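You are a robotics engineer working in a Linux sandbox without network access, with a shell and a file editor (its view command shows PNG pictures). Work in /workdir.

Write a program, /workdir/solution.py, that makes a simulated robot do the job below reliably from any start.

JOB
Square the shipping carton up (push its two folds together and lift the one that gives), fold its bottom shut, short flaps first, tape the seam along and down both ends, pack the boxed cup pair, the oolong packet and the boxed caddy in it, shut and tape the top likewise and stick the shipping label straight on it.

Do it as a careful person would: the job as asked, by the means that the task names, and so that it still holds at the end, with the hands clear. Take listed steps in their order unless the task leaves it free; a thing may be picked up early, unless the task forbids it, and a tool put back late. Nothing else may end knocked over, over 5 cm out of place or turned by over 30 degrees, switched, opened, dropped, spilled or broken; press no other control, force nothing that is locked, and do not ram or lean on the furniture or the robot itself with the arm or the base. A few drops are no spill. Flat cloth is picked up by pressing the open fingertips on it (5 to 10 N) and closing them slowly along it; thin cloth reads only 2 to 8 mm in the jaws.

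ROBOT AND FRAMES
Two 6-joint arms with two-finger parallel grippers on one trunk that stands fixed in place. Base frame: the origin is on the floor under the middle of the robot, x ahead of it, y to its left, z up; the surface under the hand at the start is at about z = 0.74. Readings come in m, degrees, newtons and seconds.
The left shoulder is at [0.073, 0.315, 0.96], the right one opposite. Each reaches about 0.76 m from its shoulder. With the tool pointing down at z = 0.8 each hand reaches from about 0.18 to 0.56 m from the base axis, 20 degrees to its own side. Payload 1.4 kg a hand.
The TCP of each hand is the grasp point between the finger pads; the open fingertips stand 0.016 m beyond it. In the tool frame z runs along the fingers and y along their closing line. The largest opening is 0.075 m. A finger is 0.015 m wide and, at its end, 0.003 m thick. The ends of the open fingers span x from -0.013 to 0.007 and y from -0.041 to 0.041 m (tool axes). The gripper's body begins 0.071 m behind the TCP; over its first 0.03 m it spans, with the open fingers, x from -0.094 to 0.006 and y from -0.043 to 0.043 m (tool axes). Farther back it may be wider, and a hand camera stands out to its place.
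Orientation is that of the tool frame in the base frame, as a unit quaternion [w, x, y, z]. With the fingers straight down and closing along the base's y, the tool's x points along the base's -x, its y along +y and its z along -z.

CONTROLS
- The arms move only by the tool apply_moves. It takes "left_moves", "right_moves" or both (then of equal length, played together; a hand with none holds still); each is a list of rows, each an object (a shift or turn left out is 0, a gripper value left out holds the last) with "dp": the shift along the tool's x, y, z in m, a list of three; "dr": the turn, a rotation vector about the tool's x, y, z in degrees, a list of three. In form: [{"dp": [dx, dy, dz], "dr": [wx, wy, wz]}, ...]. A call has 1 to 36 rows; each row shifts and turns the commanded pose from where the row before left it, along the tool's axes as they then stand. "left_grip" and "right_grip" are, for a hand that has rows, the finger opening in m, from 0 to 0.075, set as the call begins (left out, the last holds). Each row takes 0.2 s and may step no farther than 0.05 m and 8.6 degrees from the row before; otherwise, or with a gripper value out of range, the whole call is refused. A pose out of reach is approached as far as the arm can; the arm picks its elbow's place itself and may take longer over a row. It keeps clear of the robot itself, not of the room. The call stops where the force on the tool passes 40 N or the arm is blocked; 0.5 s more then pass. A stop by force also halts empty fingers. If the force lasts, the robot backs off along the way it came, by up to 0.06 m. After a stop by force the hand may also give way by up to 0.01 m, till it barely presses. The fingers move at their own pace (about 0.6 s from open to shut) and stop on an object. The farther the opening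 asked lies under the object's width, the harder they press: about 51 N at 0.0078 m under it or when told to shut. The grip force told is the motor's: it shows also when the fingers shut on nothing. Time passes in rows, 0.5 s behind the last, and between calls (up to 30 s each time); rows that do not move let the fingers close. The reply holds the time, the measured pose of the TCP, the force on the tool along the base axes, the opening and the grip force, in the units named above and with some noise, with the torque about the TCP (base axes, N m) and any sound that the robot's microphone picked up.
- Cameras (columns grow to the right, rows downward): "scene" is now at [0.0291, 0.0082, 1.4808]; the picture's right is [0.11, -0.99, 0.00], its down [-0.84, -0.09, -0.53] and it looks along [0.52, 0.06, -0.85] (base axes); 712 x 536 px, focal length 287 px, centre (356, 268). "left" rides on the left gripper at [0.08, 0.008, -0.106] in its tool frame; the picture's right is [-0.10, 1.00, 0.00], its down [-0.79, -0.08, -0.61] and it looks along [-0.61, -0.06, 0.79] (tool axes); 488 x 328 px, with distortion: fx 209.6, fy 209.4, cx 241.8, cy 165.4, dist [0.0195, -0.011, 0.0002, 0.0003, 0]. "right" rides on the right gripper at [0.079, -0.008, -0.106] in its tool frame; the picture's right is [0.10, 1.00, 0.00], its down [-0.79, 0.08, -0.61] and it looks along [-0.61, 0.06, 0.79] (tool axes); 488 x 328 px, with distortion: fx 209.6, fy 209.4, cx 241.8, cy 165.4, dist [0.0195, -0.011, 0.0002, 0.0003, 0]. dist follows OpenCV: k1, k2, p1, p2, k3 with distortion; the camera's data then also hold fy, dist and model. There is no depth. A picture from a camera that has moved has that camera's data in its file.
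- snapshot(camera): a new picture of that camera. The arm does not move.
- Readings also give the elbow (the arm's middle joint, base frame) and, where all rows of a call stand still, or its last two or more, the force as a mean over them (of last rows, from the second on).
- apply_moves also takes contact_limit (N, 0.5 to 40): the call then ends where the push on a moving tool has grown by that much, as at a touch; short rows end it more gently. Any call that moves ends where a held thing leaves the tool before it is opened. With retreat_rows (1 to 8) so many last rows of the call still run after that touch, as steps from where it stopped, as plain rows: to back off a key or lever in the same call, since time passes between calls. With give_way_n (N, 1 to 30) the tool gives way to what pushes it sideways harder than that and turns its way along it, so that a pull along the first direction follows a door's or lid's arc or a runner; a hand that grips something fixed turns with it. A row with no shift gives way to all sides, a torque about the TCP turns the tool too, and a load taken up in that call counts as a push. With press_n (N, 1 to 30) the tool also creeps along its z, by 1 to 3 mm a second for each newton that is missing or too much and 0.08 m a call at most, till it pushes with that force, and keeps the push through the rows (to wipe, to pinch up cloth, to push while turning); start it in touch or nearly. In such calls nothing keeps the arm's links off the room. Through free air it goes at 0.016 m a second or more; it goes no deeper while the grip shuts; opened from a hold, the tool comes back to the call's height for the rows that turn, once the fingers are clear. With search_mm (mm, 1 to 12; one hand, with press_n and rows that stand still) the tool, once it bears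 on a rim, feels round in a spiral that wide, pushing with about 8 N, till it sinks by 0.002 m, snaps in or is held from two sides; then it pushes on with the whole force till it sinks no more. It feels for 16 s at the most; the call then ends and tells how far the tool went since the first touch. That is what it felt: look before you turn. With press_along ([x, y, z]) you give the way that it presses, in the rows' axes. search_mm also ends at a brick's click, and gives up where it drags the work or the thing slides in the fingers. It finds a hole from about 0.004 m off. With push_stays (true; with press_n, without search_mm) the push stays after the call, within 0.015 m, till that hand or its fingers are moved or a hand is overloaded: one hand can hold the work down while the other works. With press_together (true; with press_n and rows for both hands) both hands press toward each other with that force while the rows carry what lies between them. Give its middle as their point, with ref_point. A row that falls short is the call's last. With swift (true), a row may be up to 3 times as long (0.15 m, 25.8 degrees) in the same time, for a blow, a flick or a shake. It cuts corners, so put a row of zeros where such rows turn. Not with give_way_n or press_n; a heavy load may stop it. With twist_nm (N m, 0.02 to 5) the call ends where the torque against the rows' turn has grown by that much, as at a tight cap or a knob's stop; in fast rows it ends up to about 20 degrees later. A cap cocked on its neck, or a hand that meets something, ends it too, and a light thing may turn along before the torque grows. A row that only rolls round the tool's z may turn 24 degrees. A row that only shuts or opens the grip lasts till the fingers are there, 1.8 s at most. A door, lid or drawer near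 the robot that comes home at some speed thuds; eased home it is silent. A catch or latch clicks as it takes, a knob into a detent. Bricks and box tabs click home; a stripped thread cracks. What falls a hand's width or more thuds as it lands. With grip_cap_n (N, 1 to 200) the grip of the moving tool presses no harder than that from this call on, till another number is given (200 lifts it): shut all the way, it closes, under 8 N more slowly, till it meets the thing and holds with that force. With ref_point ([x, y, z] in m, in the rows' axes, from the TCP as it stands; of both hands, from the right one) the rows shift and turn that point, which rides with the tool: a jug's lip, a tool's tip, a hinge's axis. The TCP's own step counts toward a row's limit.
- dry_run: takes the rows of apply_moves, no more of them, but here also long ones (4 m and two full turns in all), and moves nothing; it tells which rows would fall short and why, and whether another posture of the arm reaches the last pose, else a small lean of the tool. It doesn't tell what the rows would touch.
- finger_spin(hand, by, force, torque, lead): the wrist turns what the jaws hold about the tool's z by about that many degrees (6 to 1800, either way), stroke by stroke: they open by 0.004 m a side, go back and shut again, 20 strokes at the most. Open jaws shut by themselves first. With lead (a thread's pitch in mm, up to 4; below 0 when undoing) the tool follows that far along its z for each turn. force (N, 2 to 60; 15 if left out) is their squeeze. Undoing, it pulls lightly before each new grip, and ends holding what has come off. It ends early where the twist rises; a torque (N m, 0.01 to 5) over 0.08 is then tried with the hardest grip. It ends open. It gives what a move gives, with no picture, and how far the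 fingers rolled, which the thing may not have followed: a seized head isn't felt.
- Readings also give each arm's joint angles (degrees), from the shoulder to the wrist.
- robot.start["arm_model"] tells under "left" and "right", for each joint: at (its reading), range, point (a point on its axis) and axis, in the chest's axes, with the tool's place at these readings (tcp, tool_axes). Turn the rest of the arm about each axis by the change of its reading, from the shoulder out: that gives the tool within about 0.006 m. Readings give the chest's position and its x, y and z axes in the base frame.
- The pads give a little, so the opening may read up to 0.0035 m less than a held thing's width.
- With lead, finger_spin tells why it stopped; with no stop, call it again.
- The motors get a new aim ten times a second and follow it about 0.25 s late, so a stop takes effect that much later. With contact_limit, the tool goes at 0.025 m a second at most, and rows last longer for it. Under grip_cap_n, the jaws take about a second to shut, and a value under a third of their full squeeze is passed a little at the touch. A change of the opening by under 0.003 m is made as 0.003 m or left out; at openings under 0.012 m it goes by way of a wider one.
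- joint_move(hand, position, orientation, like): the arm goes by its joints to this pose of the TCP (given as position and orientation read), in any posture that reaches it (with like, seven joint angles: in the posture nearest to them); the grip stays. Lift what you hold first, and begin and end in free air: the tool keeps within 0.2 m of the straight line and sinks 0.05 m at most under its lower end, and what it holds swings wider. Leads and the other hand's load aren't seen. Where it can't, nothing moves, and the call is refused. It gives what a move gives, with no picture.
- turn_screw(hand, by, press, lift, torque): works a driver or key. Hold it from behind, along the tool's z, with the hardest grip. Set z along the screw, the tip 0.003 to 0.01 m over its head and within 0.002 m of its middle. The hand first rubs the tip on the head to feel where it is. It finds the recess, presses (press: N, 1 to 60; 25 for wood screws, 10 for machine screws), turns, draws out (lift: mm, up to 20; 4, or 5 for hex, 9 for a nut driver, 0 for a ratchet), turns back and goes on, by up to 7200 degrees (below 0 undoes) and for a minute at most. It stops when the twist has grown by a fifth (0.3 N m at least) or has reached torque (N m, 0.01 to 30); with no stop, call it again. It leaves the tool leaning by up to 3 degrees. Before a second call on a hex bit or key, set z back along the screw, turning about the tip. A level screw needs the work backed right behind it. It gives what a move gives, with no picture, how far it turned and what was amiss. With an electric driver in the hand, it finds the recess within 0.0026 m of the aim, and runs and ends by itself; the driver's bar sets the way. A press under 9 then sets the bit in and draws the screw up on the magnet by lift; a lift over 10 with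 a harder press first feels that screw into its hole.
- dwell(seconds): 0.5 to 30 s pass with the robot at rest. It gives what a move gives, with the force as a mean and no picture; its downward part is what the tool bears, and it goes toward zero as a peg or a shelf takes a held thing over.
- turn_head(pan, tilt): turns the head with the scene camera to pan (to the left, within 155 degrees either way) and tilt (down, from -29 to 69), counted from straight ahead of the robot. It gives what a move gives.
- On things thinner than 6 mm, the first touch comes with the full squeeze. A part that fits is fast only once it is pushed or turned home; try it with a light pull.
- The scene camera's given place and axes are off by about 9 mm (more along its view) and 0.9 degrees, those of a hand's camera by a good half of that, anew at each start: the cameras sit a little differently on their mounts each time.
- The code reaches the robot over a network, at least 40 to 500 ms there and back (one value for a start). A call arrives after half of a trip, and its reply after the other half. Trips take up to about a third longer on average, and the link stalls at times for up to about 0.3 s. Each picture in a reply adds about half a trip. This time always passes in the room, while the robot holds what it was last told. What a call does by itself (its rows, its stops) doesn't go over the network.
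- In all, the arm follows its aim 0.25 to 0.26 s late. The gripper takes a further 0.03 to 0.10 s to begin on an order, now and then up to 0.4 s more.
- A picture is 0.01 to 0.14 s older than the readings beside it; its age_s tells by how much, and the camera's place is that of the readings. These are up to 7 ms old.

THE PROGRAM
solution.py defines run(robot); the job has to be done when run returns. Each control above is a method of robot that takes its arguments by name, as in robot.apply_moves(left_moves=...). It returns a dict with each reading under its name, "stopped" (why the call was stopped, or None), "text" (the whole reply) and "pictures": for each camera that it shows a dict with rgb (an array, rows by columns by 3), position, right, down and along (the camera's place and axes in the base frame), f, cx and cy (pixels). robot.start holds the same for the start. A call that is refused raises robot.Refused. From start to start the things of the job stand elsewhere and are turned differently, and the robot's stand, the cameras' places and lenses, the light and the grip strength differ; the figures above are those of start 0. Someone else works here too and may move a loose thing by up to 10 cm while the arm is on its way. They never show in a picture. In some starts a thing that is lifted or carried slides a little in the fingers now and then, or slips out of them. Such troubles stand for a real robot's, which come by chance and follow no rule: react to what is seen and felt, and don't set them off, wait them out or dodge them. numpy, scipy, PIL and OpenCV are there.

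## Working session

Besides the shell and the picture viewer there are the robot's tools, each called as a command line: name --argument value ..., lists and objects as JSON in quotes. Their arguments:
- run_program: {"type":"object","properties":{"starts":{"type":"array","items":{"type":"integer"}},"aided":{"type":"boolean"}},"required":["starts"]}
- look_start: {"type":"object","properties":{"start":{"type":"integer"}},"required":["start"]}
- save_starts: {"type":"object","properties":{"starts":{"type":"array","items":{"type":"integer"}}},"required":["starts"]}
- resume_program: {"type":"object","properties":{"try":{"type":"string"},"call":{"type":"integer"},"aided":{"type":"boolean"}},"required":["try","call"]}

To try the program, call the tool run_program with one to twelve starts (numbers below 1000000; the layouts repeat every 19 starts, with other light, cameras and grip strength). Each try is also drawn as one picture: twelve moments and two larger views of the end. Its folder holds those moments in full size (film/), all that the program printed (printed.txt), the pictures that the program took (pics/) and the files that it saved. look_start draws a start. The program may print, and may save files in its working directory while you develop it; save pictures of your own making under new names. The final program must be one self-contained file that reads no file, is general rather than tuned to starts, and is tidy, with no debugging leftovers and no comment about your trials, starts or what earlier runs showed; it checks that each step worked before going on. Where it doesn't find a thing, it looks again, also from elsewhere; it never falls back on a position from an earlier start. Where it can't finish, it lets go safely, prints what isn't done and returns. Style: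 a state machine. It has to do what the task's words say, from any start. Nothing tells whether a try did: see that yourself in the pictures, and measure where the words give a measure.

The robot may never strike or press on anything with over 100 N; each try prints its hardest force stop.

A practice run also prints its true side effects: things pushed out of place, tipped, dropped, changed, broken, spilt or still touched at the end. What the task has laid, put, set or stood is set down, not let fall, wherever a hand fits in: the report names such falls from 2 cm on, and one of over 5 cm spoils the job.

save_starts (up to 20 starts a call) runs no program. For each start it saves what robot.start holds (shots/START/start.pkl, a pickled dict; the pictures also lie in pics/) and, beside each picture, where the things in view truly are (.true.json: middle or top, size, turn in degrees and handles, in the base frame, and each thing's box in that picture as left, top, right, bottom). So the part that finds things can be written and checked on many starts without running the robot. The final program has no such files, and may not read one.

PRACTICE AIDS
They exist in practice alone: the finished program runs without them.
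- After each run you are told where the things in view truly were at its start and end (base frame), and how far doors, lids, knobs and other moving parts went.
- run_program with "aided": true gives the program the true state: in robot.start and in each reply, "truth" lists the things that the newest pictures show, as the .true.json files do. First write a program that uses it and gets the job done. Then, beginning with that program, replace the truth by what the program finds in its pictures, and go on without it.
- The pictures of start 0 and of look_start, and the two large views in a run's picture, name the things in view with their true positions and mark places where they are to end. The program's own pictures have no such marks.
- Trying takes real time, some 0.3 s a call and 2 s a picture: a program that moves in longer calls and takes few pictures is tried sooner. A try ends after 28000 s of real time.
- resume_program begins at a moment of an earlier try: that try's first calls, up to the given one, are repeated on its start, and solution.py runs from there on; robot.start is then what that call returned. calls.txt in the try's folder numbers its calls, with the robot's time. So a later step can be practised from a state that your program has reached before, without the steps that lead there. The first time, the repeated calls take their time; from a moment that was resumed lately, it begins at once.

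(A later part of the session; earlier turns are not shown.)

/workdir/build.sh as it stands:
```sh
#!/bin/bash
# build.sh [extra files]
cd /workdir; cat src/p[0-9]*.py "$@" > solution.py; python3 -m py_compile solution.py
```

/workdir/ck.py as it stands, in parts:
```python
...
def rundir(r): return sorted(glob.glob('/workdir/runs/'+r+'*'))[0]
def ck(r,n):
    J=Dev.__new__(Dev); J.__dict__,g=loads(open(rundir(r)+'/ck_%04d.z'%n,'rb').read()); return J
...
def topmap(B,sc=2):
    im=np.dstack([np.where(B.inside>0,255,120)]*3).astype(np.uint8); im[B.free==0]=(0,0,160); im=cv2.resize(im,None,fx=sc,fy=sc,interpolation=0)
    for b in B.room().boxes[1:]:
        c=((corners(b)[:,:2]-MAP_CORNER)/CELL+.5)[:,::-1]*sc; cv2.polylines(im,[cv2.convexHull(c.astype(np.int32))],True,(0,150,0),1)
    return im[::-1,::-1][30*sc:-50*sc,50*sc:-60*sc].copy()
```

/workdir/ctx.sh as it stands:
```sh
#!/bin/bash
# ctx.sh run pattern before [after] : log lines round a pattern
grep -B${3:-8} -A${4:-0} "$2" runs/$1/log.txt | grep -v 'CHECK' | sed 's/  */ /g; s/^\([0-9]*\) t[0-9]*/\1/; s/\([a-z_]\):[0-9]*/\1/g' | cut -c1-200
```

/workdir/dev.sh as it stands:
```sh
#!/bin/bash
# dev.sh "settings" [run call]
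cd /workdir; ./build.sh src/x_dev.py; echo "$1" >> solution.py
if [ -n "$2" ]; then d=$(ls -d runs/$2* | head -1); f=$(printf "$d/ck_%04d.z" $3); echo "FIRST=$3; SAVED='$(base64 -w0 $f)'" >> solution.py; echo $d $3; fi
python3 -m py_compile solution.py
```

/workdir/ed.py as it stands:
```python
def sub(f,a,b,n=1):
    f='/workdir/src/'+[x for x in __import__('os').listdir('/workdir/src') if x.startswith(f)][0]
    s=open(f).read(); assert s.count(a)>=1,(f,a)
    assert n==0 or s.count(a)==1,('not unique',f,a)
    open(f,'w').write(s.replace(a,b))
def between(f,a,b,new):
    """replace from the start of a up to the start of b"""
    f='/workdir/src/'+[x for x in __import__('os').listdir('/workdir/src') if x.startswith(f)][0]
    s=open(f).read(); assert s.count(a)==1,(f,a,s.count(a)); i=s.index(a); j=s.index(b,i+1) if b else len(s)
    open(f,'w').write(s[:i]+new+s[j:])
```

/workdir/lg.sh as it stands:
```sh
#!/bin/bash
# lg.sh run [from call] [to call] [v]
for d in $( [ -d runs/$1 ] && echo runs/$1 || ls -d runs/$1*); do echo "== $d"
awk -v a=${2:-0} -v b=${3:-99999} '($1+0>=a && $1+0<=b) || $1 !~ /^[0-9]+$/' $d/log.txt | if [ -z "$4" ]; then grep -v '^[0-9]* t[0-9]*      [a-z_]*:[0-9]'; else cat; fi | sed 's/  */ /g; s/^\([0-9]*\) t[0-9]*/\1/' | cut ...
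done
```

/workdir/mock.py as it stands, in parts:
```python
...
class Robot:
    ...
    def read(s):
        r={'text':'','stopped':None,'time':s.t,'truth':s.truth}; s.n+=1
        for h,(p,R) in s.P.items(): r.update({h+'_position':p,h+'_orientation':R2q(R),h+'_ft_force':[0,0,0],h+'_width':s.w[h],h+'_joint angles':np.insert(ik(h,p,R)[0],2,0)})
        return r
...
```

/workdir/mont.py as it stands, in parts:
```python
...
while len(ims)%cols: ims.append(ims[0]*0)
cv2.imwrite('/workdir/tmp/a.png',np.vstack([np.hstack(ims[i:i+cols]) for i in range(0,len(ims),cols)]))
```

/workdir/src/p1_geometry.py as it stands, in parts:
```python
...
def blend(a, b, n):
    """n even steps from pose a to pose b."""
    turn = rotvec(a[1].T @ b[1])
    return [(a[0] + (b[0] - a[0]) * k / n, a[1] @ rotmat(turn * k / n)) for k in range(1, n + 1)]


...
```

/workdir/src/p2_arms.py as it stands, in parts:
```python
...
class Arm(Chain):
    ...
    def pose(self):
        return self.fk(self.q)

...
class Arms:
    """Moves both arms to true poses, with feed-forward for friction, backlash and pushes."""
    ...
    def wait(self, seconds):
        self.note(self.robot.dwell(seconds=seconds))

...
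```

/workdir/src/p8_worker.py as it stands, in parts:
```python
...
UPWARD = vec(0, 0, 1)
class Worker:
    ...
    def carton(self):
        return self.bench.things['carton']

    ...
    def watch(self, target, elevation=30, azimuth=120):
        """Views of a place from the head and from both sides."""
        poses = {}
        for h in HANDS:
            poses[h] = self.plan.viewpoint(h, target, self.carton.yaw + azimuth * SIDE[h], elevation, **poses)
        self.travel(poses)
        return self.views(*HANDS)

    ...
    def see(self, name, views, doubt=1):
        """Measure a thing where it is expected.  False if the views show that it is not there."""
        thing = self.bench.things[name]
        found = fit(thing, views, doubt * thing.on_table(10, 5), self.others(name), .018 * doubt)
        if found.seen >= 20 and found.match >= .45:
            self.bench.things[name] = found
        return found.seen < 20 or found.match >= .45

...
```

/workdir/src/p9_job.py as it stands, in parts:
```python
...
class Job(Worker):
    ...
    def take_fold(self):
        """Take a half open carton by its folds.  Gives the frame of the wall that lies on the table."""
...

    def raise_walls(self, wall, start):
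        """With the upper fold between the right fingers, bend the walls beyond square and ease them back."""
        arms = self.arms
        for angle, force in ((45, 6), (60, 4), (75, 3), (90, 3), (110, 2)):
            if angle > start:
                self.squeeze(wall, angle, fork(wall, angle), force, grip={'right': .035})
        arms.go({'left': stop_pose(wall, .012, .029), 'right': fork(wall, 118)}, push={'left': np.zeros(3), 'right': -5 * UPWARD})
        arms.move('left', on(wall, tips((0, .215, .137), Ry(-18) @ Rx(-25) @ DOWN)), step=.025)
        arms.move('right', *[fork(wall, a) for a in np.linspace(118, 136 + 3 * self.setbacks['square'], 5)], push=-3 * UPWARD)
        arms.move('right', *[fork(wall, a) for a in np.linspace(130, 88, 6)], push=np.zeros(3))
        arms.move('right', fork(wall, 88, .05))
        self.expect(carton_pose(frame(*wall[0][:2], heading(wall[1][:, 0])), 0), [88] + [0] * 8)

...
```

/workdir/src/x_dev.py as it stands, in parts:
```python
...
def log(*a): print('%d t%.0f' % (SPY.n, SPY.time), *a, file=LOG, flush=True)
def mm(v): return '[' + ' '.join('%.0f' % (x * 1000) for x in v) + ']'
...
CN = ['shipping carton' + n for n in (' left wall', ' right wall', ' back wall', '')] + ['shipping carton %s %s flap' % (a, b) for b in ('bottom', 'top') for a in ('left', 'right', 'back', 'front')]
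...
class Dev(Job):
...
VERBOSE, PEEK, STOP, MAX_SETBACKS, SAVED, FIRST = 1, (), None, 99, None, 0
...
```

```bash
cd /workdir; ./lg.sh 071_start3 0 293 | grep -v 'CHECK\|hold' | cut -c1-150; ./lg.sh 071_start3 284 293 v | cut -c1-170; cat > tmp/maps.py <<'EOF'
exec(open('/workdir/ck.py').read())
ims=[]
for r in sys.argv[1:]:
    r,_,n=r.partition('@'); n=int(n) if n else int(sorted(glob.glob(rundir(r)+'/ck_*'))[0][-6:-2]); J=ck(r,n); im=topmap(J.bench); cv2.putText(im,r[4:]+' %d'%n,(3,12),0,.45,(255,0,0)); ims.append(im)
ims+=[ims[0]*0]*(len(ims)%2)
cv2.imwrite('/workdir/tmp/a.png',np.vstack([np.hstack(ims[i:i+2]) for i in range(0,len(ims),2)]))
EOF
python3 tmp/maps.py 071_start3 071_start5 071_start6 071_start9 071_start12 071_start13
```

```text
== runs/071_start3
53 gauge [-6 -0 0] 0.0 offsets [-0.3 0.3 0.3 0.3 -0.7 -2.7] [ 0.1 0.8 -0.3 -4.1 -0.2 2.5] rest [455 -292 769] -36
53 tape gun at [512 -209 769] -2 | err [-0 1 0] [-0 1 0] yaw -0 tilt 0 m0.84
53 boxed cup pair at [269 435 759] 65 | err [-1 0 0] yaw 1 tilt 0 m0.93
53 oolong packet at [470 344 757] 87 | err [0 1 0] yaw -1 tilt 0 m0.97
53 boxed caddy at [447 523 760] 80 | err [-0 -1 0] yaw -1 tilt 0 m0.97
53 carton at [357 133 746] 27 [2 0 0 0 0 0 0 0 0] | err [0 -1 -0] yaw -0.1 true [2 0 -0 0 0 0 -0 0 0] tilt 0 m0.99
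53 label feeder at [576 -200 815] -4 | err [-34 2 38] yaw 0 tilt 0 m0.71
56 see look_round:1614/stage_gun m0.98 n169 moved [-1 -0 0] carton at [356 133 746] 27 [2 0 0 0 0 0 0 0 0] | err [-0 -1 -0] true [2 0 ? ? ? 0 ? ? ?]
59 see approach:1621/take m0.78 n129 moved [-1 2 0] tape gun at [513 -208 769] -2 | err [1 2 0] [1 2 0] yaw 0 tilt 0
77 see put:1679/carry m0.74 n84 moved [4 -5 0] tape gun at [459 -297 769] -37 | err [4 -2 0] [4 -2 0] yaw -1 tilt 0
80 see look_round:1614/prepare m0.98 n169 moved [0 0 0] carton at [356 133 746] 27 [2 0 0 0 0 0 0 0 0] | err [-0 -1 -0] true [2 0 ? ? ? 0 ? ? ?]
80 slide to [300 -20 0] 0
84 see approach:1621/slide m0.98 n415 moved [1 1 0] carton at [357 134 746] 26 [2 0 0 0 0 0 0 0 0] | err [1 0 -0] yaw -0.4 true [2 0 ? 0 0 0 ? 0 0] ti
97 see look_round:1614/prepare m1.00 n106 moved [6 8 0] carton at [306 -12 746] 4 [2 0 0 0 0 0 0 0 0] | err [0 -0 -0] true [? ? ? ? ? ? ? ? ?] tilt 0
97 MISS look_round:1614/prepare m0.10 n77 moved [0 0 0] tape gun at [458 -295 769] -36 | err [15 57 0] [24 93 0] yaw -22 tilt 0
98 found tape gun at [486 -309 769] -13 | err [0 0 0] [1 -0 0] yaw 1 tilt 0
101 MISS approach:1621/take m0.25 n102 moved [0 0 0] boxed cup pair at [269 434 759] 64 | err [-64 3 0] yaw -4 tilt 0
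101 SETBACK square the boxed cup pair is not where it was
109 see look_round:1614/stage_gun m1.00 n118 moved [0 0 0] carton at [307 -12 746] 4 [2 0 0 0 0 0 0 0 0]
109 MISS look_round:1614/stage_gun m0.00 n32 moved [0 0 0] boxed cup pair at [269 434 759] 64 | err [-64 3 0] yaw -4 tilt 0
110 found boxed cup pair at [332 430 759] 68 | err [-0 -1 0] yaw -0 tilt 0
110 slide to [360 100 0] 4
114 see approach:1621/slide m0.97 n364 moved [-1 0 0] carton at [305 -12 746] 4 [2 0 0 0 0 0 0 0 0] | err [-0 -0 -0] yaw -0.1 true [2 0 ? -0 0 0 ? 0 0
127 see look_round:1614/carry m0.99 n192 moved [-2 -14 0] carton at [358 86 746] 4 [2 0 0 0 0 0 0 0 0] | err [-0 0 -0] true [? 0 ? ? ? ? ? ? ?] tilt 0
130 see approach:1621/take m0.84 n128 moved [-3 1 0] tape gun at [483 -308 769] -14 | err [-2 1 0] [-2 2 0] yaw 0 tilt 0
148 see put:1679/carry m0.94 n95 moved [-0 1 0] tape gun at [455 -292 769] -36 | err [-2 1 0] [-2 2 0] yaw 0 tilt 0
151 see look_round:1614/prepare m0.99 n188 moved [0 -0 0] carton at [358 86 746] 4 [2 0 0 0 0 0 0 0 0] | err [-0 -0 -0] true [2 0 ? ? ? ? ? ? ?] tilt 
151 slide to [300 -20 0] 0
155 see approach:1621/slide m0.98 n431 moved [0 1 0] carton at [358 87 746] 4 [2 0 0 0 0 0 0 0 0] | err [0 0 -0] yaw 0.3 true [2 0 0 -0 0 0 ? 0 0] til
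168 see look_round:1614/prepare m0.92 n106 moved [9 10 0] carton at [309 -10 746] 3 [2 0 0 0 0 0 0 0 0] | err [0 -1 -0] true [? ? ? ? ? ? ? ? ?] tilt 
168 MISS look_round:1614/prepare m0.10 n77 moved [0 0 0] tape gun at [458 -293 769] -35 | err [13 52 0] [20 73 0] yaw -13 tilt 0
169 found tape gun at [473 -319 769] -21 | err [0 1 0] [-0 -0 0] yaw 1 tilt 0
172 see approach:1621/take m0.99 n118 moved [-0 1 0] boxed cup pair at [332 431 759] 68 | err [-1 -0 0] yaw -0 tilt 0
178 >> take:1664/carry stopped in row 4 (left hand): the held thing left the tool; the commanded pose is now the measured one
180 SETBACK square the boxed cup pair is not in the hand
188 see look_round:1614/stage_gun m1.00 n104 moved [0 -0 0] carton at [309 -10 746] 3 [2 0 0 0 0 0 0 0 0]
188 slide to [360 100 0] 3
192 see approach:1621/slide m0.96 n340 moved [-1 1 0] carton at [308 -9 746] 3 [2 0 0 0 0 0 0 0 0] | err [-0 -0 -0] yaw -0.3 true [2 0 0 0 0 0 ? 0 0] 
205 see look_round:1614/carry m0.97 n203 moved [-3 -17 0] carton at [357 83 746] 3 [2 0 0 0 0 0 0 0 0] | err [-0 -1 -0] true [? 0 ? ? ? ? ? ? ?] tilt 
208 see approach:1621/take m0.91 n109 moved [-3 1 0] tape gun at [470 -319 769] -22 | err [-2 1 0] [-2 1 0] yaw 0 tilt 0
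226 see put:1679/carry m0.90 n82 moved [0 1 0] tape gun at [455 -292 769] -36 | err [-0 2 0] [-1 2 0] yaw 1 tilt 0
229 see look_round:1614/prepare m0.99 n187 moved [-0 -0 0] carton at [357 83 746] 2 [2 0 0 0 0 0 0 0 0] | err [-0 -0 -0] true [2 0 ? ? ? ? ? ? ?] tilt
229 slide to [300 -20 0] 0
233 see approach:1621/slide m0.99 n419 moved [0 1 0] carton at [357 84 746] 2 [2 0 0 0 0 0 0 0 0] | err [0 0 -0] yaw 0.1 true [2 0 -0 1 0 0 ? 0 0] til
245 see look_round:1614/prepare m0.89 n109 moved [12 16 0] carton at [312 -4 746] 3 [2 0 0 0 0 0 0 0 0] | err [0 -0 -0] true [? ? ? ? ? ? ? ? ?] tilt 
245 MISS look_round:1614/prepare m0.08 n76 moved [0 0 0] tape gun at [456 -294 769] -36 | err [16 44 0] [23 64 0] yaw -12 tilt 0
246 found tape gun at [467 -316 769] -23 | err [-0 1 0] [0 0 0] yaw 1 tilt 0
249 see approach:1621/take m0.99 n121 moved [-0 1 0] boxed cup pair at [336 433 759] 68 | err [-1 -1 0] yaw -0 tilt 0
267 see put:1679/carry m1.00 n117 moved [-1 -1 0] boxed cup pair at [339 499 759] 1 | err [0 -0 0] yaw -0 tilt 0
267 slide to [390 70 0] 16
271 see approach:1621/slide m0.96 n328 moved [-0 0 0] carton at [311 -4 746] 3 [2 0 0 0 0 0 0 0 0] | err [-0 -0 -0] yaw -0.1 true [2 0 0 0 0 0 ? 0 0] 
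283 see look_round:1614/prepare m0.98 n192 moved [-6 -5 0] carton at [384 65 746] 14 [2 0 0 0 0 0 0 0 0] | err [0 -0 -0] true [? 0 ? ? ? ? ? ? ?] tilt
283 READY squaring [384 65 0] 14 ease -0.5
287 see approach:1621/meet_folds m0.93 n372 moved [0 1 0] carton at [384 65 746] 14 [2 0 0 0 0 0 0 0 0] | err [-0 0 -0] yaw -0.1 true [2 0 0 0 0 0 0 0
293 >> meet_folds:1951/pop_open stopped in row 6 (right hand): the force on the tool passed its limit at 44 N (the readings are from after the stop); 
== runs/071_start3
284 approach:1619/meet_folds l[332 246 774] e[-4 -1 -4] [0 1 -0] F[-0 0 1] w0 r[440 -138 803] e[12 -11 21] [0 -2 -1] F[-4 -4 9] w0
287 see approach:1621/meet_folds m0.93 n372 moved [0 1 0] carton at [384 65 746] 14 [2 0 0 0 0 0 0 0 0] | err [-0 0 -0] yaw -0.1 true [2 0 0 0 0 0 0 0 0] tilt 0
288 approach:1623/meet_folds 
289 approach:1624/meet_folds 
290 meet_folds:1946/pop_open l[335 247 752] e[-1 1 -1] [-0 0 0] F[-1 -1 2] w0 r[443 -130 806] e[15 -4 50] [3 -1 -2] F[-10 -11 22] w0
291 meet_folds:1947/pop_open l[336 249 750] e[-0 2 -3] [0 -0 0] F[-2 -0 10] w0
292 meet_folds:1952/pop_open l[335 249 750] e[-0 2 -3] [0 0 0] F[-2 -1 8] w0 r[445 -125 805] e[19 -8 49] [4 -3 -2] F[-3 -12 20] w0
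293 >> meet_folds:1951/pop_open stopped in row 6 (right hand): the force on the tool passed its limit at 44 N (the readings are from after the stop); the commanded pose i
293 meet_folds:1951/pop_open r[447 -121 806] e[0 0 0] [0 0 0] F[-5 -8 21] w2
```

View /workdir/tmp/a.png

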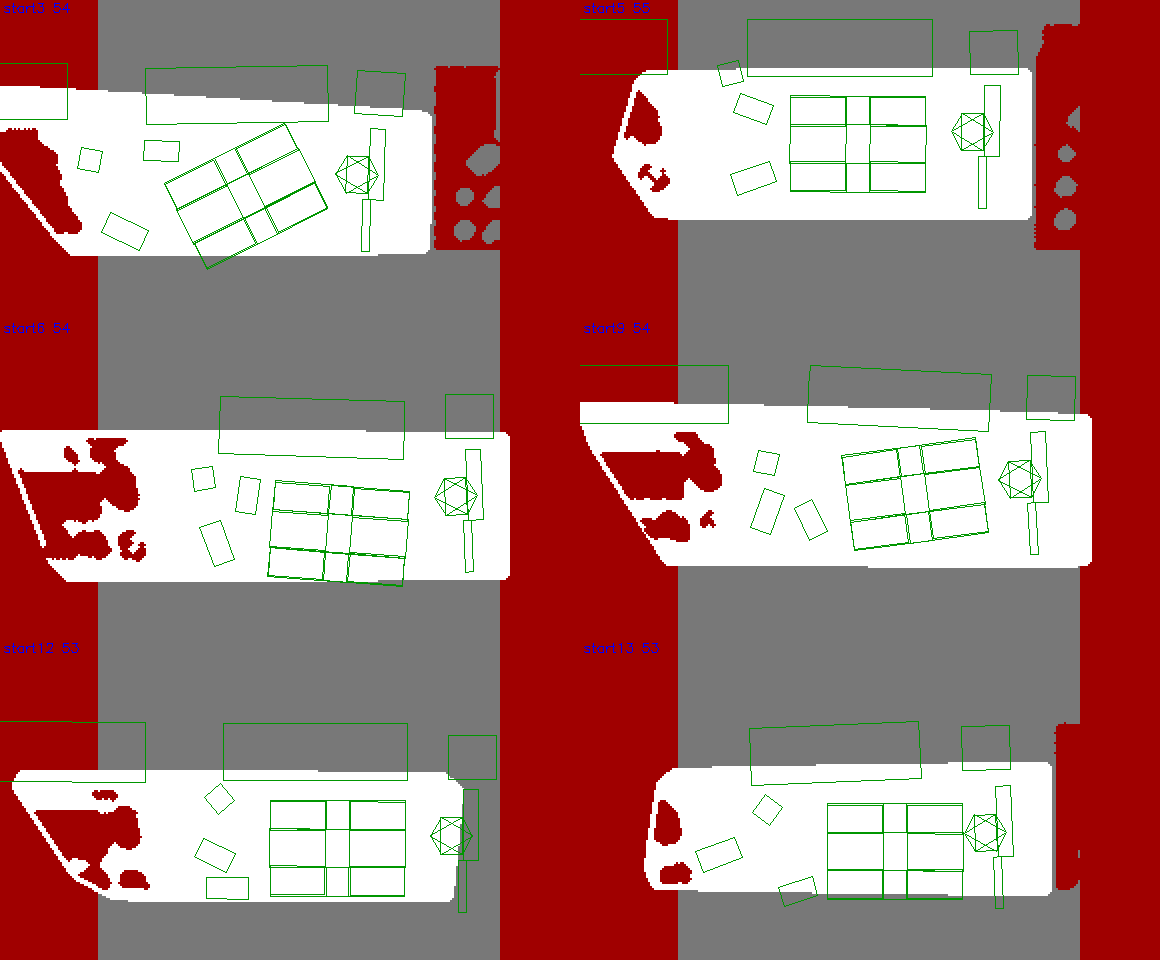

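```bash
cd /workdir; ./ctx.sh 071_start5 'SETBACK tape' 5 0; ./ctx.sh 071_start5 'jammed' 5 0 | head -7; grep 'READY\|see.*carton' runs/071_start5/log.txt | tail -16 | sed 's/  */ /g; s/^\([0-9]*\) t[0-9]*/\1/; s/\([a-z_]\):[0-9]*/\1/g' | cut -c1-200; grep -A30 'READY packing' runs/071_start5/log.txt | grep 'pack_good' | tail -12 | sed 's/  */ /g; s/^\([0-9]*\) t[0-9]*/\1/; s/\([a-z_]\):[0-9]*/\1/g' | cut -c1-150
```

```text
286 take/tape_seam 
287 take/tape_seam r[345 -193 795] e[1 1 2] [-0 -0 -0] F[-1 1 -5] w22
289 hold take/tape_seam m0.71 n123 w22 [-1 2 1] [0 1 0] tape gun at [467 -351 798] -42 | err [-1 2 2] [-2 1 2] yaw 1 tilt 1
290 >> tape_seam/tape_bottom stopped in row 26 (right hand): the arm was blocked; the commanded pose is now the measured one
290 tape_seam/tape_bottom r[504 -558 1138] e[0 0 0] [0 0 0] F[-0 0 -2] w22
290 SETBACK tape_bottom the arm was stopped on its way stopped in row 26 (right hand): the arm was blocked; the commanded pose is now the measured one
609 see approach/fold_flaps m0.90 n346 moved [1 1 0] carton at [431 110 790] 7 [89 90 90 87 86 1 7 -2 2] | err [-1 -1 0] yaw -0.2 true [90 ? 90 ? 90 1 -0 0 1] tilt 90
610 approach/fold_flaps 
611 approach/fold_flaps 
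612 fold_flaps/fold_top l[396 202 900] e[-4 2 -2] [-0 2 1] F[0 6 1] w0 r[374 5 893] e[-6 -11 -15] [-2 -1 2] F[-4 -5 3] w75
613 fold_flaps/fold_top l[396 252 907] e[2 -2 -0] [-1 0 -0] F[-1 -2 -0] w0 r[383 -45 898] e[-3 -7 -15] [-3 -3 3] F[1 1 -2] w75
613 SETBACK fold_top the short flaps have jammed
--
514 see look_round/prepare m0.99 n144 moved [-1 -4 0] carton at [403 186 790] -10 [90 90 90 87 86 1 2 0 1] | err [-2 -2 0] yaw 0.0 true [90 ? ? ? ? 1 ? 0 ?] tilt 90
514 READY packing [403 186 0] -10 ease 1.0
531 see pack_good/pack m0.92 n261 moved [1 5 0] carton at [405 190 790] -10 [90 90 90 87 86 3 -1 -1 2] | err [-1 2 0] yaw -0.2 true [90 90 ? 90 90 1 -0 0 1] tilt 90
540 see look_round/prepare m0.99 n149 moved [-1 -4 0] carton at [403 186 790] -10 [90 90 90 87 86 1 1 0 1] | err [-2 -2 0] yaw -0.1 true [90 ? ? ? ? 1 ? 0 ?] tilt 90
540 READY packing [403 186 0] -10 ease 0.3
564 see look_round/prepare m0.99 n152 moved [-0 -0 0] carton at [403 186 790] -10 [90 90 90 87 86 1 2 0 1] | err [-2 -3 0] yaw -0.0 true [90 ? ? ? ? 1 ? 0 ?] tilt 90
564 READY packing [403 186 0] -10 ease 1.0
580 see pack_good/pack m1.00 n230 moved [-0 1 0] carton at [403 187 790] -10 [89 90 90 87 86 1 1 1 0] | err [-2 -2 0] yaw -0.2 true [90 ? 90 90 90 1 -0 0 1] tilt 90
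589 see look_round/prepare m0.99 n154 moved [-0 -1 0] carton at [403 186 790] -10 [89 90 90 87 86 1 2 1 1] | err [-2 -2 0] yaw -0.1 true [90 ? ? ? ? 1 ? 0 ?] tilt 90
593 see approach/slide m0.84 n413 moved [2 2 0] carton at [405 188 790] -10 [89 90 90 87 86 8 7 1 2] | err [-0 -1 0] yaw 0.3 true [90 90 90 90 90 1 -0 0 1] tilt 90
605 see look_round/prepare m0.99 n142 moved [-4 -6 0] carton at [431 109 790] 7 [90 90 90 87 86 1 8 -2 1] | err [-1 -1 0] yaw -0.1 true [90 ? ? ? ? 1 ? 0 ?] tilt 90
605 READY folding [431 109 0] 7 ease 1.3
609 see approach/fold_flaps m0.90 n346 moved [1 1 0] carton at [431 110 790] 7 [89 90 90 87 86 1 7 -2 2] | err [-1 -1 0] yaw -0.2 true [90 ? 90 ? 90 1 -0 0 1] tilt 90
621 see look_round/prepare m1.00 n143 moved [1 1 0] carton at [432 111 790] 6 [89 90 90 87 86 8 5 -0 1] | err [-2 -0 0] yaw -0.4 true [90 ? ? ? ? 7 ? 0 ?] tilt 90
621 READY folding [432 111 0] 6 ease 1.3
625 see approach/fold_flaps m0.95 n330 moved [0 0 0] carton at [433 111 790] 6 [90 90 90 87 86 9 5 0 2] | err [-1 -0 0] yaw -0.0 true [90 ? 90 ? 90 7 5 0 1] tilt 90
571 take/pack_good 
572 take/pack_good 
573 take/pack_good l[392 450 815] e[-0 -1 -0] [-0 0 0] F[0 0 -2] w54
575 hold take/pack_good m1.00 n62 w54 [2 -3 -2] [1 -2 -0] boxed caddy at [392 452 787] 31 | err [-1 1 -2] yaw 0 tilt 1
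576 pack_good/pack l[396 126 972] e[3 2 -0] [-0 -0 -1] F[0 -0 0] w54
578 hold pack_good/pack m0.99 n67 w54 [-3 -0 3] [1 1 -0] boxed caddy at [395 123 949] 169 | err [-2 -1 2] yaw -1 tilt 2
580 see pack_good/pack m1.00 n230 moved [-0 1 0] carton at [403 187 790] -10 [89 90 90 87 86 1 1 1 0] | err [-2 -2 0] yaw -0.2 true [90 ? 90 90 90 1 -
581 pack_good/pack l[392 127 824] e[-0 0 -1] [-0 1 -0] F[0 -0 2] w54
582 pack_good/pack 
583 pack_good/pack l[394 128 796] e[2 1 -0] [-0 -0 0] F[-0 -1 1] w54
584 pack_good/pack 
585 pack_good/pack l[394 127 970] e[2 3 -2] [-0 0 0] F[-2 1 -1] w66
```

```bash
cd /workdir; ./ctx.sh 071_start9 'SETBACK tape_top' 3 0; ./lg.sh 071_start9 0 9999 | awk '/READY taping/{n++} n==1' | grep -v CHECK | head -22 | cut -c1-190; ./lg.sh 071_start9 0 9999 | awk '/READY labelling/{n++} n==1' | head; grep -A16 'READY labelling' runs/071_start9/log.txt | sed 's/  */ /g; s/^\([0-9]*\) t[0-9]*/\1/; s/\([a-z_]\):[0-9]*/\1/g' | cut -c1-150
```

```text
774 hold take/tape_seam m0.95 n110 w22 [-1 2 -9] [1 3 -0] tape gun at [330 -512 795] -67 | err [-2 0 9] [-1 1 1] yaw 0 tilt 6
775 >> tape_seam/tape_top stopped in row 25 (right hand): the arm was blocked; the commanded pose is now the measured one
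775 tape_seam/tape_top r[471 -356 1035] e[0 0 0] [0 0 0] F[-0 0 -3] w22
775 SETBACK tape_top the arm was stopped on its way stopped in row 25 (right hand): the arm was blocked; the commanded pose is now the measured one
282 READY taping [388 -127 0] 47 ease 0.9
285 see approach:1621/take m0.78 n170 moved [-2 4 0] tape gun at [306 -493 769] -70 | err [-2 4 0] [-2 3 0] yaw 0 tilt 0
293 hold take:1665/tape_seam m0.71 n125 w22 [-1 0 5] [0 0 0] tape gun at [304 -495 806] -70 | err [-3 1 6] [-2 2 5] yaw 0 tilt 1
297 see approach:1621/tape_seam m0.79 n239 moved [1 1 0] carton at [389 -126 860] 47 [90 77 80 50 50 1 -2 1 0] | err [0 1 1] yaw -0.6 true [90 87 87 50 50 1 -0 ? 1] tilt 90
304 see tape_seam:2152/tape_bottom m0.92 n89 moved [-1 -0 0] carton at [388 -126 860] 47 [90 90 90 89 88 1 -3 1 1] | err [-1 0 1] yaw -0.2 true [90 90 90 90 90 1 -0 ? 1] tilt 90
307 hold tape_seam:2153/tape_bottom m0.61 n155 w22 [-7 0 -4] [1 9 -0] tape gun at [515 -206 853] -132 | err [-13 -13 -4] [-4 -5 -1] yaw 9 tilt 106
341 >> put:1670/tape_seam the right forearm leant on something, up to 5 N
343 hold put:1671/tape_seam m0.82 n93 w22 [1 0 -2] [0 1 0] tape gun at [307 -499 806] -70 | err [-2 -0 17] [-1 0 6] yaw -1 tilt 6
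344 >> put:1673/tape_seam the right forearm leant on something, up to 9 N
345 >> put:1674/tape_seam the right forearm leant on something, up to 14 N
346 >> put:1675/tape_seam the right forearm leant on something, up to 19 N
350 see put:1679/tape_seam m0.72 n109 moved [24 -11 0] tape gun at [330 -504 769] -66 | err [-0 -0 0] [-1 -1 0] yaw 1 tilt 0
354 see check_tape:2181/tape_seam m0.80 n334 moved [27 -4 0] carton at [415 -130 860] 45 [90 90 81 89 87 3 -1 4 -0] | err [-3 2 1] yaw -0.6 true [90 87 87 52 52 1 -0 ? -1] tilt 90
354 tape ......#..........##
354 tape .........
354 tape 
358 see check_tape:2181/tape_seam m0.64 n760 moved [2 -1 0] carton at [417 -131 860] 45 [91 82 67 88 86 1 -0 -1 -1] | err [-1 1 1] yaw 0.0 true [90 87 87 52 52 1 -0 0 -1] tilt 90
358 tape #.....###........##
358 tape .........
358 tape .........
358 SETBACK tape_bottom tape is missing on the seam and the left end and the right end
366 see look_round:1614/stage_gun m0.78 n166 moved [1 -1 0] carton at [418 -132 860] 45 [90 81 66 89 85 0 -1 0 -1] | err [1 -0 1] yaw -0.1 true [? ? 87 ? 52 ? ? ? -1] tilt 90
910 READY labelling [391 -127 0] 5 ease 1.3
919 overlap label 0.81 1.00
919 SETBACK label the label has stayed on the feeder
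919 END
910 READY labelling [391 -127 0] 5 ease 1.3
911 peel_label/label r[537 -431 839] e[13 -8 9] [-1 -2 -0] F[1 -1 1] w24
912 peel_label/label 
913 peel_label/label r[572 -429 834] e[9 -5 12] [-1 -2 -0] F[-3 -0 4] w24
914 peel_label/label 
915 peel_label/label 
916 peel_label/label r[560 -422 837] e[7 2 -0] [-0 -0 1] F[2 0 -1] w0
917 peel_label/label r[535 -422 861] e[6 1 -1] [-0 -1 1] F[1 0 -2] w0
918 peel_label/label r[475 -419 892] e[6 3 0] [-0 -1 0] F[3 -1 -1] w0
919 overlap label 0.81 1.00
919 SETBACK label the label has stayed on the feeder
919 END
```

```bash
cd /workdir; ./lg.sh 071_start6 150 262 | grep -v 'CHECK\|hold\|pair\|oolong\|caddy' | cut -c1-190 | head -24; grep ' roll:' runs/071_start6/log.txt | grep -v see | head -12 | sed 's/  */ /g; s/^\([0-9]*\) t[0-9]*/\1/; s/\([a-z_]\):[0-9]*/\1/g' | cut -c1-170
```

```text
== runs/071_start6
179 see square:1917 m0.90 n410 moved [-7 12 -1] carton at [312 -13 813] -5 [82 0 0 -3 2 1 1 -1 -2] | err [-0 1 -0] yaw -0.5 true [81 -0 -0 0 1 1 -0 0 0] tilt 0
182 see look_round:1614/prepare m0.92 n127 moved [-1 4 -1] carton at [311 -9 812] -4 [78 2 2 -4 2 2 -0 -3 -1] | err [-1 7 -1] true [81 -0 -0 ? ? ? ? ? ?] tilt 0
203 READY gripping [311 -9 0] -4 ease 1.3
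207 see approach:1621/roll m0.91 n420 moved [2 -4 1] carton at [312 -13 813] -5 [82 1 -1 -0 1 1 1 0 0] | err [0 1 -0] yaw -0.2 true [81 -0 -0 0 1 1 -0 0 0] tilt 0
220 MISS roll:1819/fold_bottom m0.43 n417 moved [0 0 0] carton at [360 -5 860] 0 [82 1 -1 -0 1 1 1 0 0] | err [31 8 1] yaw -35.8 true [65 -0 -0 0 1 1 -0 0 0] tilt 90
225 see look_round:1614/prepare m0.87 n134 moved [-1 -0 0] carton at [327 -9 860] 35 [67 3 -1 2 0 -7 1 0 1] | err [-1 1 1] true [? -0 ? ? ? ? ? ? ?] tilt 90
225 slide to [330 -5 0] 0
229 see approach:1621/slide m0.92 n334 moved [2 -4 0] carton at [329 -13 860] 36 [65 -0 3 0 0 0 0 -3 1] | err [-1 -1 1] yaw 0.1 true [65 -0 -0 0 1 1 -0 0 0] tilt 90
242 MISS look_round:1614/prepare m0.22 n134 moved [0 0 0] carton at [330 -5 860] -0 [65 -0 3 0 0 0 0 -3 1] | err [-28 73 1] true [? ? ? ? ? ? ? ? ?] tilt 90
243 found carton at [348 -11 860] 59 [59 1 -2 -3 0 3 -0 -2 2] | err [-8 2 1] true [? ? ? ? ? ? ? ? ?] tilt 90
243 slide to [345 -5 0] 0
244 >> approach:1619/slide the right forearm leant on something, up to 6 N
247 see approach:1621/slide m0.92 n448 moved [5 -0 0] carton at [353 -11 860] 59 [60 0 3 -1 2 1 -0 -1 0] | err [-3 0 1] yaw 0.0 true [61 -0 -0 0 1 1 -0 ? 0] tilt 90
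248 >> approach:1623/slide the right forearm leant on something, up to 5 N
249 >> approach:1624/slide the right forearm leant on something, up to 9 N
250 >> slide:1739/prepare the right forearm leant on something, up to 11 N
251 >> slide:1740/prepare the right forearm leant on something, up to 17 N
252 >> slide:1743/prepare the right forearm leant on something, up to 11 N
261 see look_round:1614/prepare m0.53 n140 moved [-10 -3 0] carton at [335 -8 860] -0 [72 -2 -1 2 2 1 2 -0 -1] | err [24 86 1] yaw -67.3 true [? ? ? ? 1 ? ? ? ?] tilt 90
261 READY folding [335 -8 0] 0 ease 1.3
210 roll/fold_bottom l[316 106 816] e[-3 0 -2] [-0 1 -0] F[1 1 2] w0 r[296 -133 814] e[-3 -2 -4] [-0 1 -0] F[-0 -1 2] w0
211 roll/fold_bottom l[315 104 817] e[-4 -1 -2] [-0 1 -0] F[1 7 2] w0 r[297 -131 815] e[-3 -0 -4] [-0 1 -0] F[-0 -8 1] w0
212 roll/fold_bottom l[351 110 853] e[-6 -4 -0] [-0 0 -1] F[-2 5 -0] w0 r[357 -121 850] e[0 2 -2] [-0 -0 0] F[-2 -4 0] w0
213 roll/fold_bottom l[350 108 892] e[-5 -5 -1] [-0 0 -1] F[-3 5 -0] w0 r[354 -119 892] e[-1 4 -1] [0 -0 1] F[-2 -4 -0] w0
214 roll/fold_bottom l[349 103 906] e[-6 -9 4] [-1 -1 -2] F[-2 1 0] w0 r[349 -113 906] e[-6 9 5] [2 -0 2] F[-2 -2 0] w0
215 roll/fold_bottom l[353 109 904] e[-2 -3 3] [-1 0 -1] F[-2 -1 1] w0 r[355 -121 905] e[1 1 4] [2 0 0] F[-2 0 1] w0
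216 roll/fold_bottom l[353 142 901] e[-1 -0 -0] [0 0 -0] F[-2 -1 1] w0 r[354 -153 899] e[-0 -1 -2] [-0 0 0] F[-2 3 1] w0
220 MISS roll/fold_bottom m0.43 n417 moved [0 0 0] carton at [360 -5 860] 0 [82 1 -1 -0 1 1 1 0 0] | err [31 8 1] yaw -35.8 true [65 -0 -0 0 1 1 -0 0 0] tilt 90
221 roll/fold_bottom l[197 401 981] e[-2 -2 0] [0 -0 -0] F[1 -0 -1] w0 r[198 -400 983] e[-2 2 1] [-0 -0 -0] F[-1 1 -2] w0
```

```bash
cd /workdir; ls runs/071_start6 | grep ck_ | tr '\n' ' '; grep -h 'see square' runs/071*/log.txt | sed 's/.*true/true/'; cat > tmp/x1.py <<'EOF'
MAX_SETBACKS=0; PEEK=('roll',); STOP='s.turns==1'
_go=Arms.go
def go_(s,*w,**k):
    if sys._getframe(1).f_code.co_name=='roll' and len(w)==2:
        for x in w:
            for a in range(2):
                r=_go(s,{h:blend(s[h].aim,x[h],2-a)[0] for h in x},**k); T=SPY.truth
                log('   T',*['%s %s'%(n[15:],mm(T[n]['centre'])) for n in CN[:4] if n in T])
        return r
    return _go(s,*w,**k)
Arms.go=go_
EOF
./dev.sh "$(cat tmp/x1.py)" 071_start6 201
```

```text
ck_0054.z ck_0078.z ck_0180.z ck_0223.z ck_0240.z ck_0259.z ck_0271.z ck_0283.z ck_0295.z ck_0307.z ck_0319.z ck_0331.z ck_0343.z ck_0355.z ck_0367.z ck_0379.z true [86 1 0 -0 1 1 -0 -0 0] tilt 0
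true [87 -0 0 0 1 1 0 -0 0] tilt 0
true [84 -0 0 0 0 1 -0 0 0] tilt 0
true [81 -0 -0 0 1 1 -0 0 0] tilt 0
true [83 -0 0 0 0 1 -0 0 ?] tilt 0
runs/071_start6 201base64: runs/071_start6/ck_0201.z: No such file or directory
```

```bash
cd /workdir; ./dev.sh "$(cat tmp/x1.py)" 071_start6 180
```

```text
runs/071_start6 180
```

resume_program --try "071_start6" --call 180 --aided true

```text
start 6: the program ran to its end; ended at 430 s after 72 calls; force stops 0; side effects: none; picture: runs/072_start6/film.png
truly, at the start (base frame, m): shipping carton middle [0.329, -0.032, 0.742], turned -94.0 degrees; boxed cup pair middle [0.3, 0.202, 0.759], turned -160.0 degrees; shipping carton inside top [0.287, -0.029, 0.813], turned -94.0 degrees; oolong packet middle [0.421, 0.125, 0.757], turned 171.0 degrees; boxed caddy middle [0.463, 0.236, 0.76], turned 9.0 degrees; shipping label middle [0.581, -0.43, 0.815], turned -91.0 degrees; shipping carton back wall middle [0.318, -0.172, 0.751], turned to 178.0 degrees (shut 90.0, open 0.0); shipping carton back top flap middle [0.402, -0.178, 0.751], turned to 0.0 degrees (shut 90.0, open 0.0); infuser basket middle [0.285, 0.5, 0.758], turned 90.0 degrees; shipping carton back bottom flap middle [0.235, -0.165, 0.751], turned to 0.0 degrees (shut 90.0, open 0.0); crank handle middle [0.285, 0.579, 0.77], turned 90.0 degrees; millstone lid middle [0.295, 0.41, 0.752], turned 90.0 degrees; millstone bowl middle [0.425, 0.424, 0.771], turned -30.0 degrees; shipping carton front top flap middle [0.413, -0.039, 0.742], turned to 0.0 degrees (shut 90.0, open 0.0); shipping carton left wall middle [0.332, -0.002, 0.748], turned to 2.0 degrees (shut 90.0, open 0.0); parts holder middle [0.285, 0.625, 0.757], turned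 -90.0 degrees
truly, at the end (base frame, m): shipping carton middle [0.278, -0.005, 0.859], turned -64.0 degrees; boxed cup pair middle [0.402, 0.321, 0.759], turned 180.0 degrees; shipping carton inside top [0.343, 0.027, 0.901], turned -64.0 degrees; oolong packet middle [0.527, 0.349, 0.757], turned 89.0 degrees; boxed caddy middle [0.423, 0.224, 0.76], turned -1.0 degrees; shipping label middle [0.581, -0.43, 0.816], turned -91.0 degrees; millstone lid middle [0.295, 0.41, 0.752], turned 90.0 degrees; infuser basket middle [0.285, 0.5, 0.758], turned 90.0 degrees; millstone bowl middle [0.425, 0.424, 0.771], turned -30.0 degrees; tasting cup middle [0.19, -0.6, 0.754], turned 90.0 degrees; tasting cup middle [0.27, -0.6, 0.754], turned 90.0 degrees; shipping carton left bottom flap middle [0.306, 0.084, 0.939], turned to -0.0 degrees (shut 90.0, open 0.0); tasting cup middle [0.35, -0.6, 0.754], turned 90.0 degrees; parts holder middle [0.285, 0.625, 0.757], turned -90.0 degrees; shipping carton left wall middle [0.306, 0.084, 0.859], turned to 60.6 degrees (shut 90.0, open 0.0); red tape gun middle [0.483, -0.371, 0.769], turned -86.0 degrees
truly, parts that move: shipping carton back wall turns from 90 (shut) to 0 (open) degrees: 178 at the start, 45 to 178 on the way, 119.4 at the end; shipping carton back top flap turns from 90 (shut) to 0 (open) degrees: 0 at the start, 0 to 1 on the way, 0.9 at the end; shipping carton back bottom flap turns from 90 (shut) to 0 (open) degrees: 0 at the start, 0 to 0 on the way, 0 at the end; shipping carton front top flap turns from 90 (shut) to 0 (open) degrees: 0 at the start, 0 to 0.7 on the way, 0.7 at the end; shipping carton left wall turns from 90 (shut) to 0 (open) degrees: 2 at the start, 2 to 135 on the way, 60.6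 at the end; shipping carton left top flap turns from 90 (shut) to 0 (open) degrees: 0 at the start, 0 to 1.5 on the way, 1 at the end; shipping carton left bottom flap turns from 90 (shut) to 0 (open) degrees: 0 at the start, 0 to 0 on the way, -0 at the end; shipping carton front bottom flap turns from 90 (shut) to 0 (open) degrees: 0 at the start, 0 to 0.7 on the way, 0.6 at the end
```

```bash
cd /workdir; grep ' T \|peek\| roll:' runs/072_start6/log.txt | sed 's/  */ /g; s/^\([0-9]*\) t[0-9]*/\1/; s/\([a-z_]\):[0-9]*/\1/g; s/carton at.*true//; s/roll.fold_bottom//' | cut -c1-150 | awk '!/peek/' | tail -34; grep peek runs/072_start6/log.txt | sed 's/.*true .//; s/ .*tilt/:/' | tr '\n' ' '
```

```text
215  l[314 105 816] e[-5 0 -2] [-0 1 0] F[-0 2 2] w0 r[297 -133 814] e[-3 -2 -5] [-0 2 -1] F[1 -2 2] w0
217  l[313 103 816] e[-6 -2 -2] [-0 1 -0] F[1 8 1] w0 r[296 -132 814] e[-3 -0 -4] [-0 1 -0] F[0 -8 0] w0
219  l[322 103 837] e[3 -2 2] [0 -0 0] F[0 5 -2] w0 r[296 -131 834] e[-3 0 -2] [-0 1 -0] F[-1 -6 -2] w0
220 T left wall [341 84 833] right wall [316 -118 832] back wall [328 -35 902] [330 0 762]
221  l[321 103 853] e[2 -2 -0] [0 -0 0] F[-0 5 -2] w0 r[296 -131 852] e[-4 1 -1] [-0 1 -0] F[-1 -5 -2] w0
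222 T left wall [341 84 849] right wall [316 -118 849] back wall [328 -34 919] [329 0 779]
223  l[339 106 851] e[1 -3 -1] [-0 -0 -1] F[-3 5 -0] w0 r[325 -127 849] e[-3 0 -4] [-0 1 -0] F[-2 -4 0] w0
224 T left wall [361 88 848] right wall [345 -115 847] back wall [354 -31 917] [352 4 778]
225  l[352 109 852] e[-5 -5 -1] [-0 1 -1] F[-1 6 0] w0 r[357 -123 850] e[0 1 -3] [-0 0 -0] F[-2 -5 -0] w0
226 T left wall [374 91 849] right wall [377 -112 855] back wall [378 -29 921] [372 8 783]
227  l[352 109 865] e[-4 -4 0] [-0 -0 -1] F[0 4 -2] w0 r[357 -121 866] e[1 3 1] [0 -0 0] F[-0 -4 -3] w0
228 T left wall [374 92 860] right wall [380 -111 872] back wall [388 -29 934] [366 10 798]
229  l[350 109 877] e[-5 -4 -0] [-0 0 -1] F[-0 4 -3] w0 r[355 -119 878] e[-0 4 1] [0 0 0] F[-1 -4 -2] w0
230 T left wall [373 92 871] right wall [381 -111 885] back wall [396 -30 944] [358 11 812]
231  l[348 108 884] e[-7 -5 -1] [-0 0 -1] F[-1 4 -3] w0 r[355 -118 887] e[-0 5 2] [0 -0 1] F[-1 -4 0] w0
232 T left wall [372 91 877] right wall [385 -111 895] back wall [406 -31 948] [350 12 824]
233  l[348 107 893] e[-7 -6 0] [-0 0 -1] F[-3 4 0] w0 r[356 -119 894] e[1 4 1] [0 -0 0] F[-3 -4 -1] w0
234 T left wall [369 90 878] right wall [390 -112 893] back wall [438 -31 922] [321 9 849]
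235  l[347 107 894] e[-8 -6 -2] [-0 1 -1] F[-2 4 -0] w0 r[355 -119 897] e[1 4 -0] [0 0 1] F[-2 -3 0] w0
236 T left wall [342 87 873] right wall [386 -111 877] back wall [430 -30 855] [298 6 896]
237  l[344 100 906] e[-10 -13 6] [-2 1 -3] F[-3 2 -0] w0 r[349 -111 907] e[-5 11 7] [3 1 2] F[-4 -0 0] w0
238 T left wall [306 85 859] right wall [390 -100 859] back wall [419 -10 859] [276 -5 859]
239  l[345 100 907] e[-9 -12 6] [-2 0 -3] F[-2 0 -0] w0 r[348 -112 907] e[-6 11 6] [3 1 2] F[-2 -1 -1] w0
240 T left wall [305 84 859] right wall [391 -100 859] back wall [420 -11 859] [276 -5 859]
241  l[346 100 907] e[-8 -12 5] [-2 0 -3] F[-2 1 -0] w0 r[349 -111 908] e[-6 11 7] [3 1 2] F[-2 -2 1] w0
242 T left wall [306 84 860] right wall [392 -100 859] back wall [421 -12 860] [278 -4 859]
243  l[351 107 906] e[-3 -5 5] [-2 0 -1] F[-2 -0 0] w0 r[355 -118 905] e[0 4 4] [2 1 1] F[-2 0 0] w0
245  l[353 140 900] e[-1 -3 -1] [0 0 0] F[-2 -1 -1] w0 r[354 -152 900] e[-0 -0 -1] [-0 1 -0] F[-3 1 1] w0
251 see  m0.47 n434 moved [-13 4 0]  [61 -0 -0 0 1 1 -0 1 1] tilt 90
?: 0 81 -0 -0 0 1 1 -0 0 0] 81: 0 81: 0 80: 0 80: 0 76: 1 75: 2 75: 2 73: 3 69: 10 68: 16 65: 24 65: 59 63: 109 62: 90 61: 90 60: 90 61: 90 61: 90 61: 90 
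```

```bash
cd /workdir; cat > tmp/e.py <<'EOF'
from ed import *
sub('p9',"def raise_walls(self, wall, start):","def raise_walls(self, wall, start, seconds=.5):")
sub('p9',"np.linspace(118, 136 + 3 * self.setbacks['square'], 5)], push=-3 * UPWARD)\n","np.linspace(118, 136, 5)], push=-3 * UPWARD)\n        arms.wait(seconds)\n")
EOF
PYTHONPATH=. python3 tmp/e.py; cat > tmp/x1.py <<'EOF'
MAX_SETBACKS=0
def fold_bottom(s):
    for sec in (.5,3,8,20):
        s.raise_walls(s.take_fold(), s.carton.shape[0], sec); log('held',sec)
        s.see('carton', s.watch(s.carton.pose[0]), 2)
    s.arms.wait(30); s.see('carton', s.watch(s.carton.pose[0]), 2)
    raise Stop
Dev.fold_bottom=fold_bottom
EOF
./dev.sh "$(cat tmp/x1.py)" 071_start6 180
```

```text
runs/071_start6 180
```

resume_program --try "071_start6" --call 180 --aided true

```text
start 6: the program ran to its end; ended at 529 s after 79 calls; force stops 0; side effects: none; picture: runs/073_start6/film.png
truly, at the start (base frame, m): shipping carton middle [0.329, -0.032, 0.742], turned -94.0 degrees; boxed cup pair middle [0.3, 0.202, 0.759], turned -160.0 degrees; shipping carton inside top [0.287, -0.029, 0.813], turned -94.0 degrees; oolong packet middle [0.421, 0.125, 0.757], turned 171.0 degrees; boxed caddy middle [0.463, 0.236, 0.76], turned 9.0 degrees; shipping label middle [0.581, -0.43, 0.815], turned -91.0 degrees; shipping carton back wall middle [0.318, -0.172, 0.751], turned to 178.0 degrees (shut 90.0, open 0.0); shipping carton back top flap middle [0.402, -0.178, 0.751], turned to 0.0 degrees (shut 90.0, open 0.0); infuser basket middle [0.285, 0.5, 0.758], turned 90.0 degrees; shipping carton back bottom flap middle [0.235, -0.165, 0.751], turned to 0.0 degrees (shut 90.0, open 0.0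); crank handle middle [0.285, 0.579, 0.77], turned 90.0 degrees; millstone lid middle [0.295, 0.41, 0.752], turned 90.0 degrees; millstone bowl middle [0.425, 0.424, 0.771], turned -30.0 degrees; shipping carton front top flap middle [0.413, -0.039, 0.742], turned to 0.0 degrees (shut 90.0, open 0.0); shipping carton left wall middle [0.332, -0.002, 0.748], turned to 2.0 degrees (shut 90.0, open 0.0); parts holder middle [0.285, 0.625, 0.757], turned -90.0 degrees
truly, at the end (base frame, m): shipping carton inside top [0.292, 0.021, 0.813], turned -95.0 degrees; oolong packet middle [0.527, 0.349, 0.757], turned 89.0 degrees; boxed caddy middle [0.276, 0.322, 0.76], turned 0.0 degrees; shipping label middle [0.581, -0.43, 0.816], turned -91.0 degrees; shipping carton right bottom flap middle [0.246, -0.074, 0.814], turned to 0.0 degrees (shut 90.0, open 0.0); shipping carton left bottom flap middle [0.263, 0.129, 0.814], turned to -0.0 degrees (shut 90.0, open 0.0); shipping carton right wall middle [0.325, -0.081, 0.814], turned to 92.4 degrees (shut 90.0, open 0.0); shipping carton back bottom flap middle [0.251, 0.031, 0.885], turned to 0.0 degrees (shut 90.0, open 0.0); shipping carton left wall middle [0.342, 0.122, 0.814], turned to 92.4 degrees (shut 90.0, open 0.0); shipping carton back wall middle [0.334, 0.024, 0.885], turned to 87.6 degrees (shut 90.0, open 0.0); shipping carton right top flap middle [0.405, -0.088, 0.814], turned to 0.0 degrees (shut 90.0, open 0.0); shipping carton back top flap middle [0.418, 0.017, 0.885], turned to 0.0 degrees (shut 90.0, open 0.0); shipping carton left top flap middle [0.422, 0.115, 0.814], turned to 1.3 degrees (shut 90.0, open 0.0); shipping carton front bottom flap middle [0.25, 0.025, 0.742], turned to 0.5 degrees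 (shut 90.0, open 0.0); millstone lid middle [0.295, 0.41, 0.752], turned 90.0 degrees; carton leaflet middle [0.587, -0.035, 0.886], turned -92.0 degrees
truly, parts that move: shipping carton back wall turns from 90 (shut) to 0 (open) degrees: 178 at the start, 45 to 178 on the way, 87.6 at the end; shipping carton back top flap turns from 90 (shut) to 0 (open) degrees: 0 at the start, 0 to 0 on the way, 0 at the end; shipping carton back bottom flap turns from 90 (shut) to 0 (open) degrees: 0 at the start, 0 to 0 on the way, 0 at the end; shipping carton front top flap turns from 90 (shut) to 0 (open) degrees: 0 at the start, 0 to 0.1 on the way, 0.1 at the end; shipping carton left wall turns from 90 (shut) to 0 (open) degrees: 2 at the start, 2 to 135 on the way, 92.4 at the end; shipping carton right bottom flap turns from 90 (shut) to 0 (open) degrees: -0 at the start, -0 to -0 on the way, 0 at the end; shipping carton right wall turns from 90 (shut) to 0 (open) degrees: 81.4 at the start, 81.4 to 135 on the way, 92.4 at the end; shipping carton left bottom flap turns from 90 (shut) to 0 (open) degrees: -0 at the start, -0 to -0 on the way, -0 at the end
```

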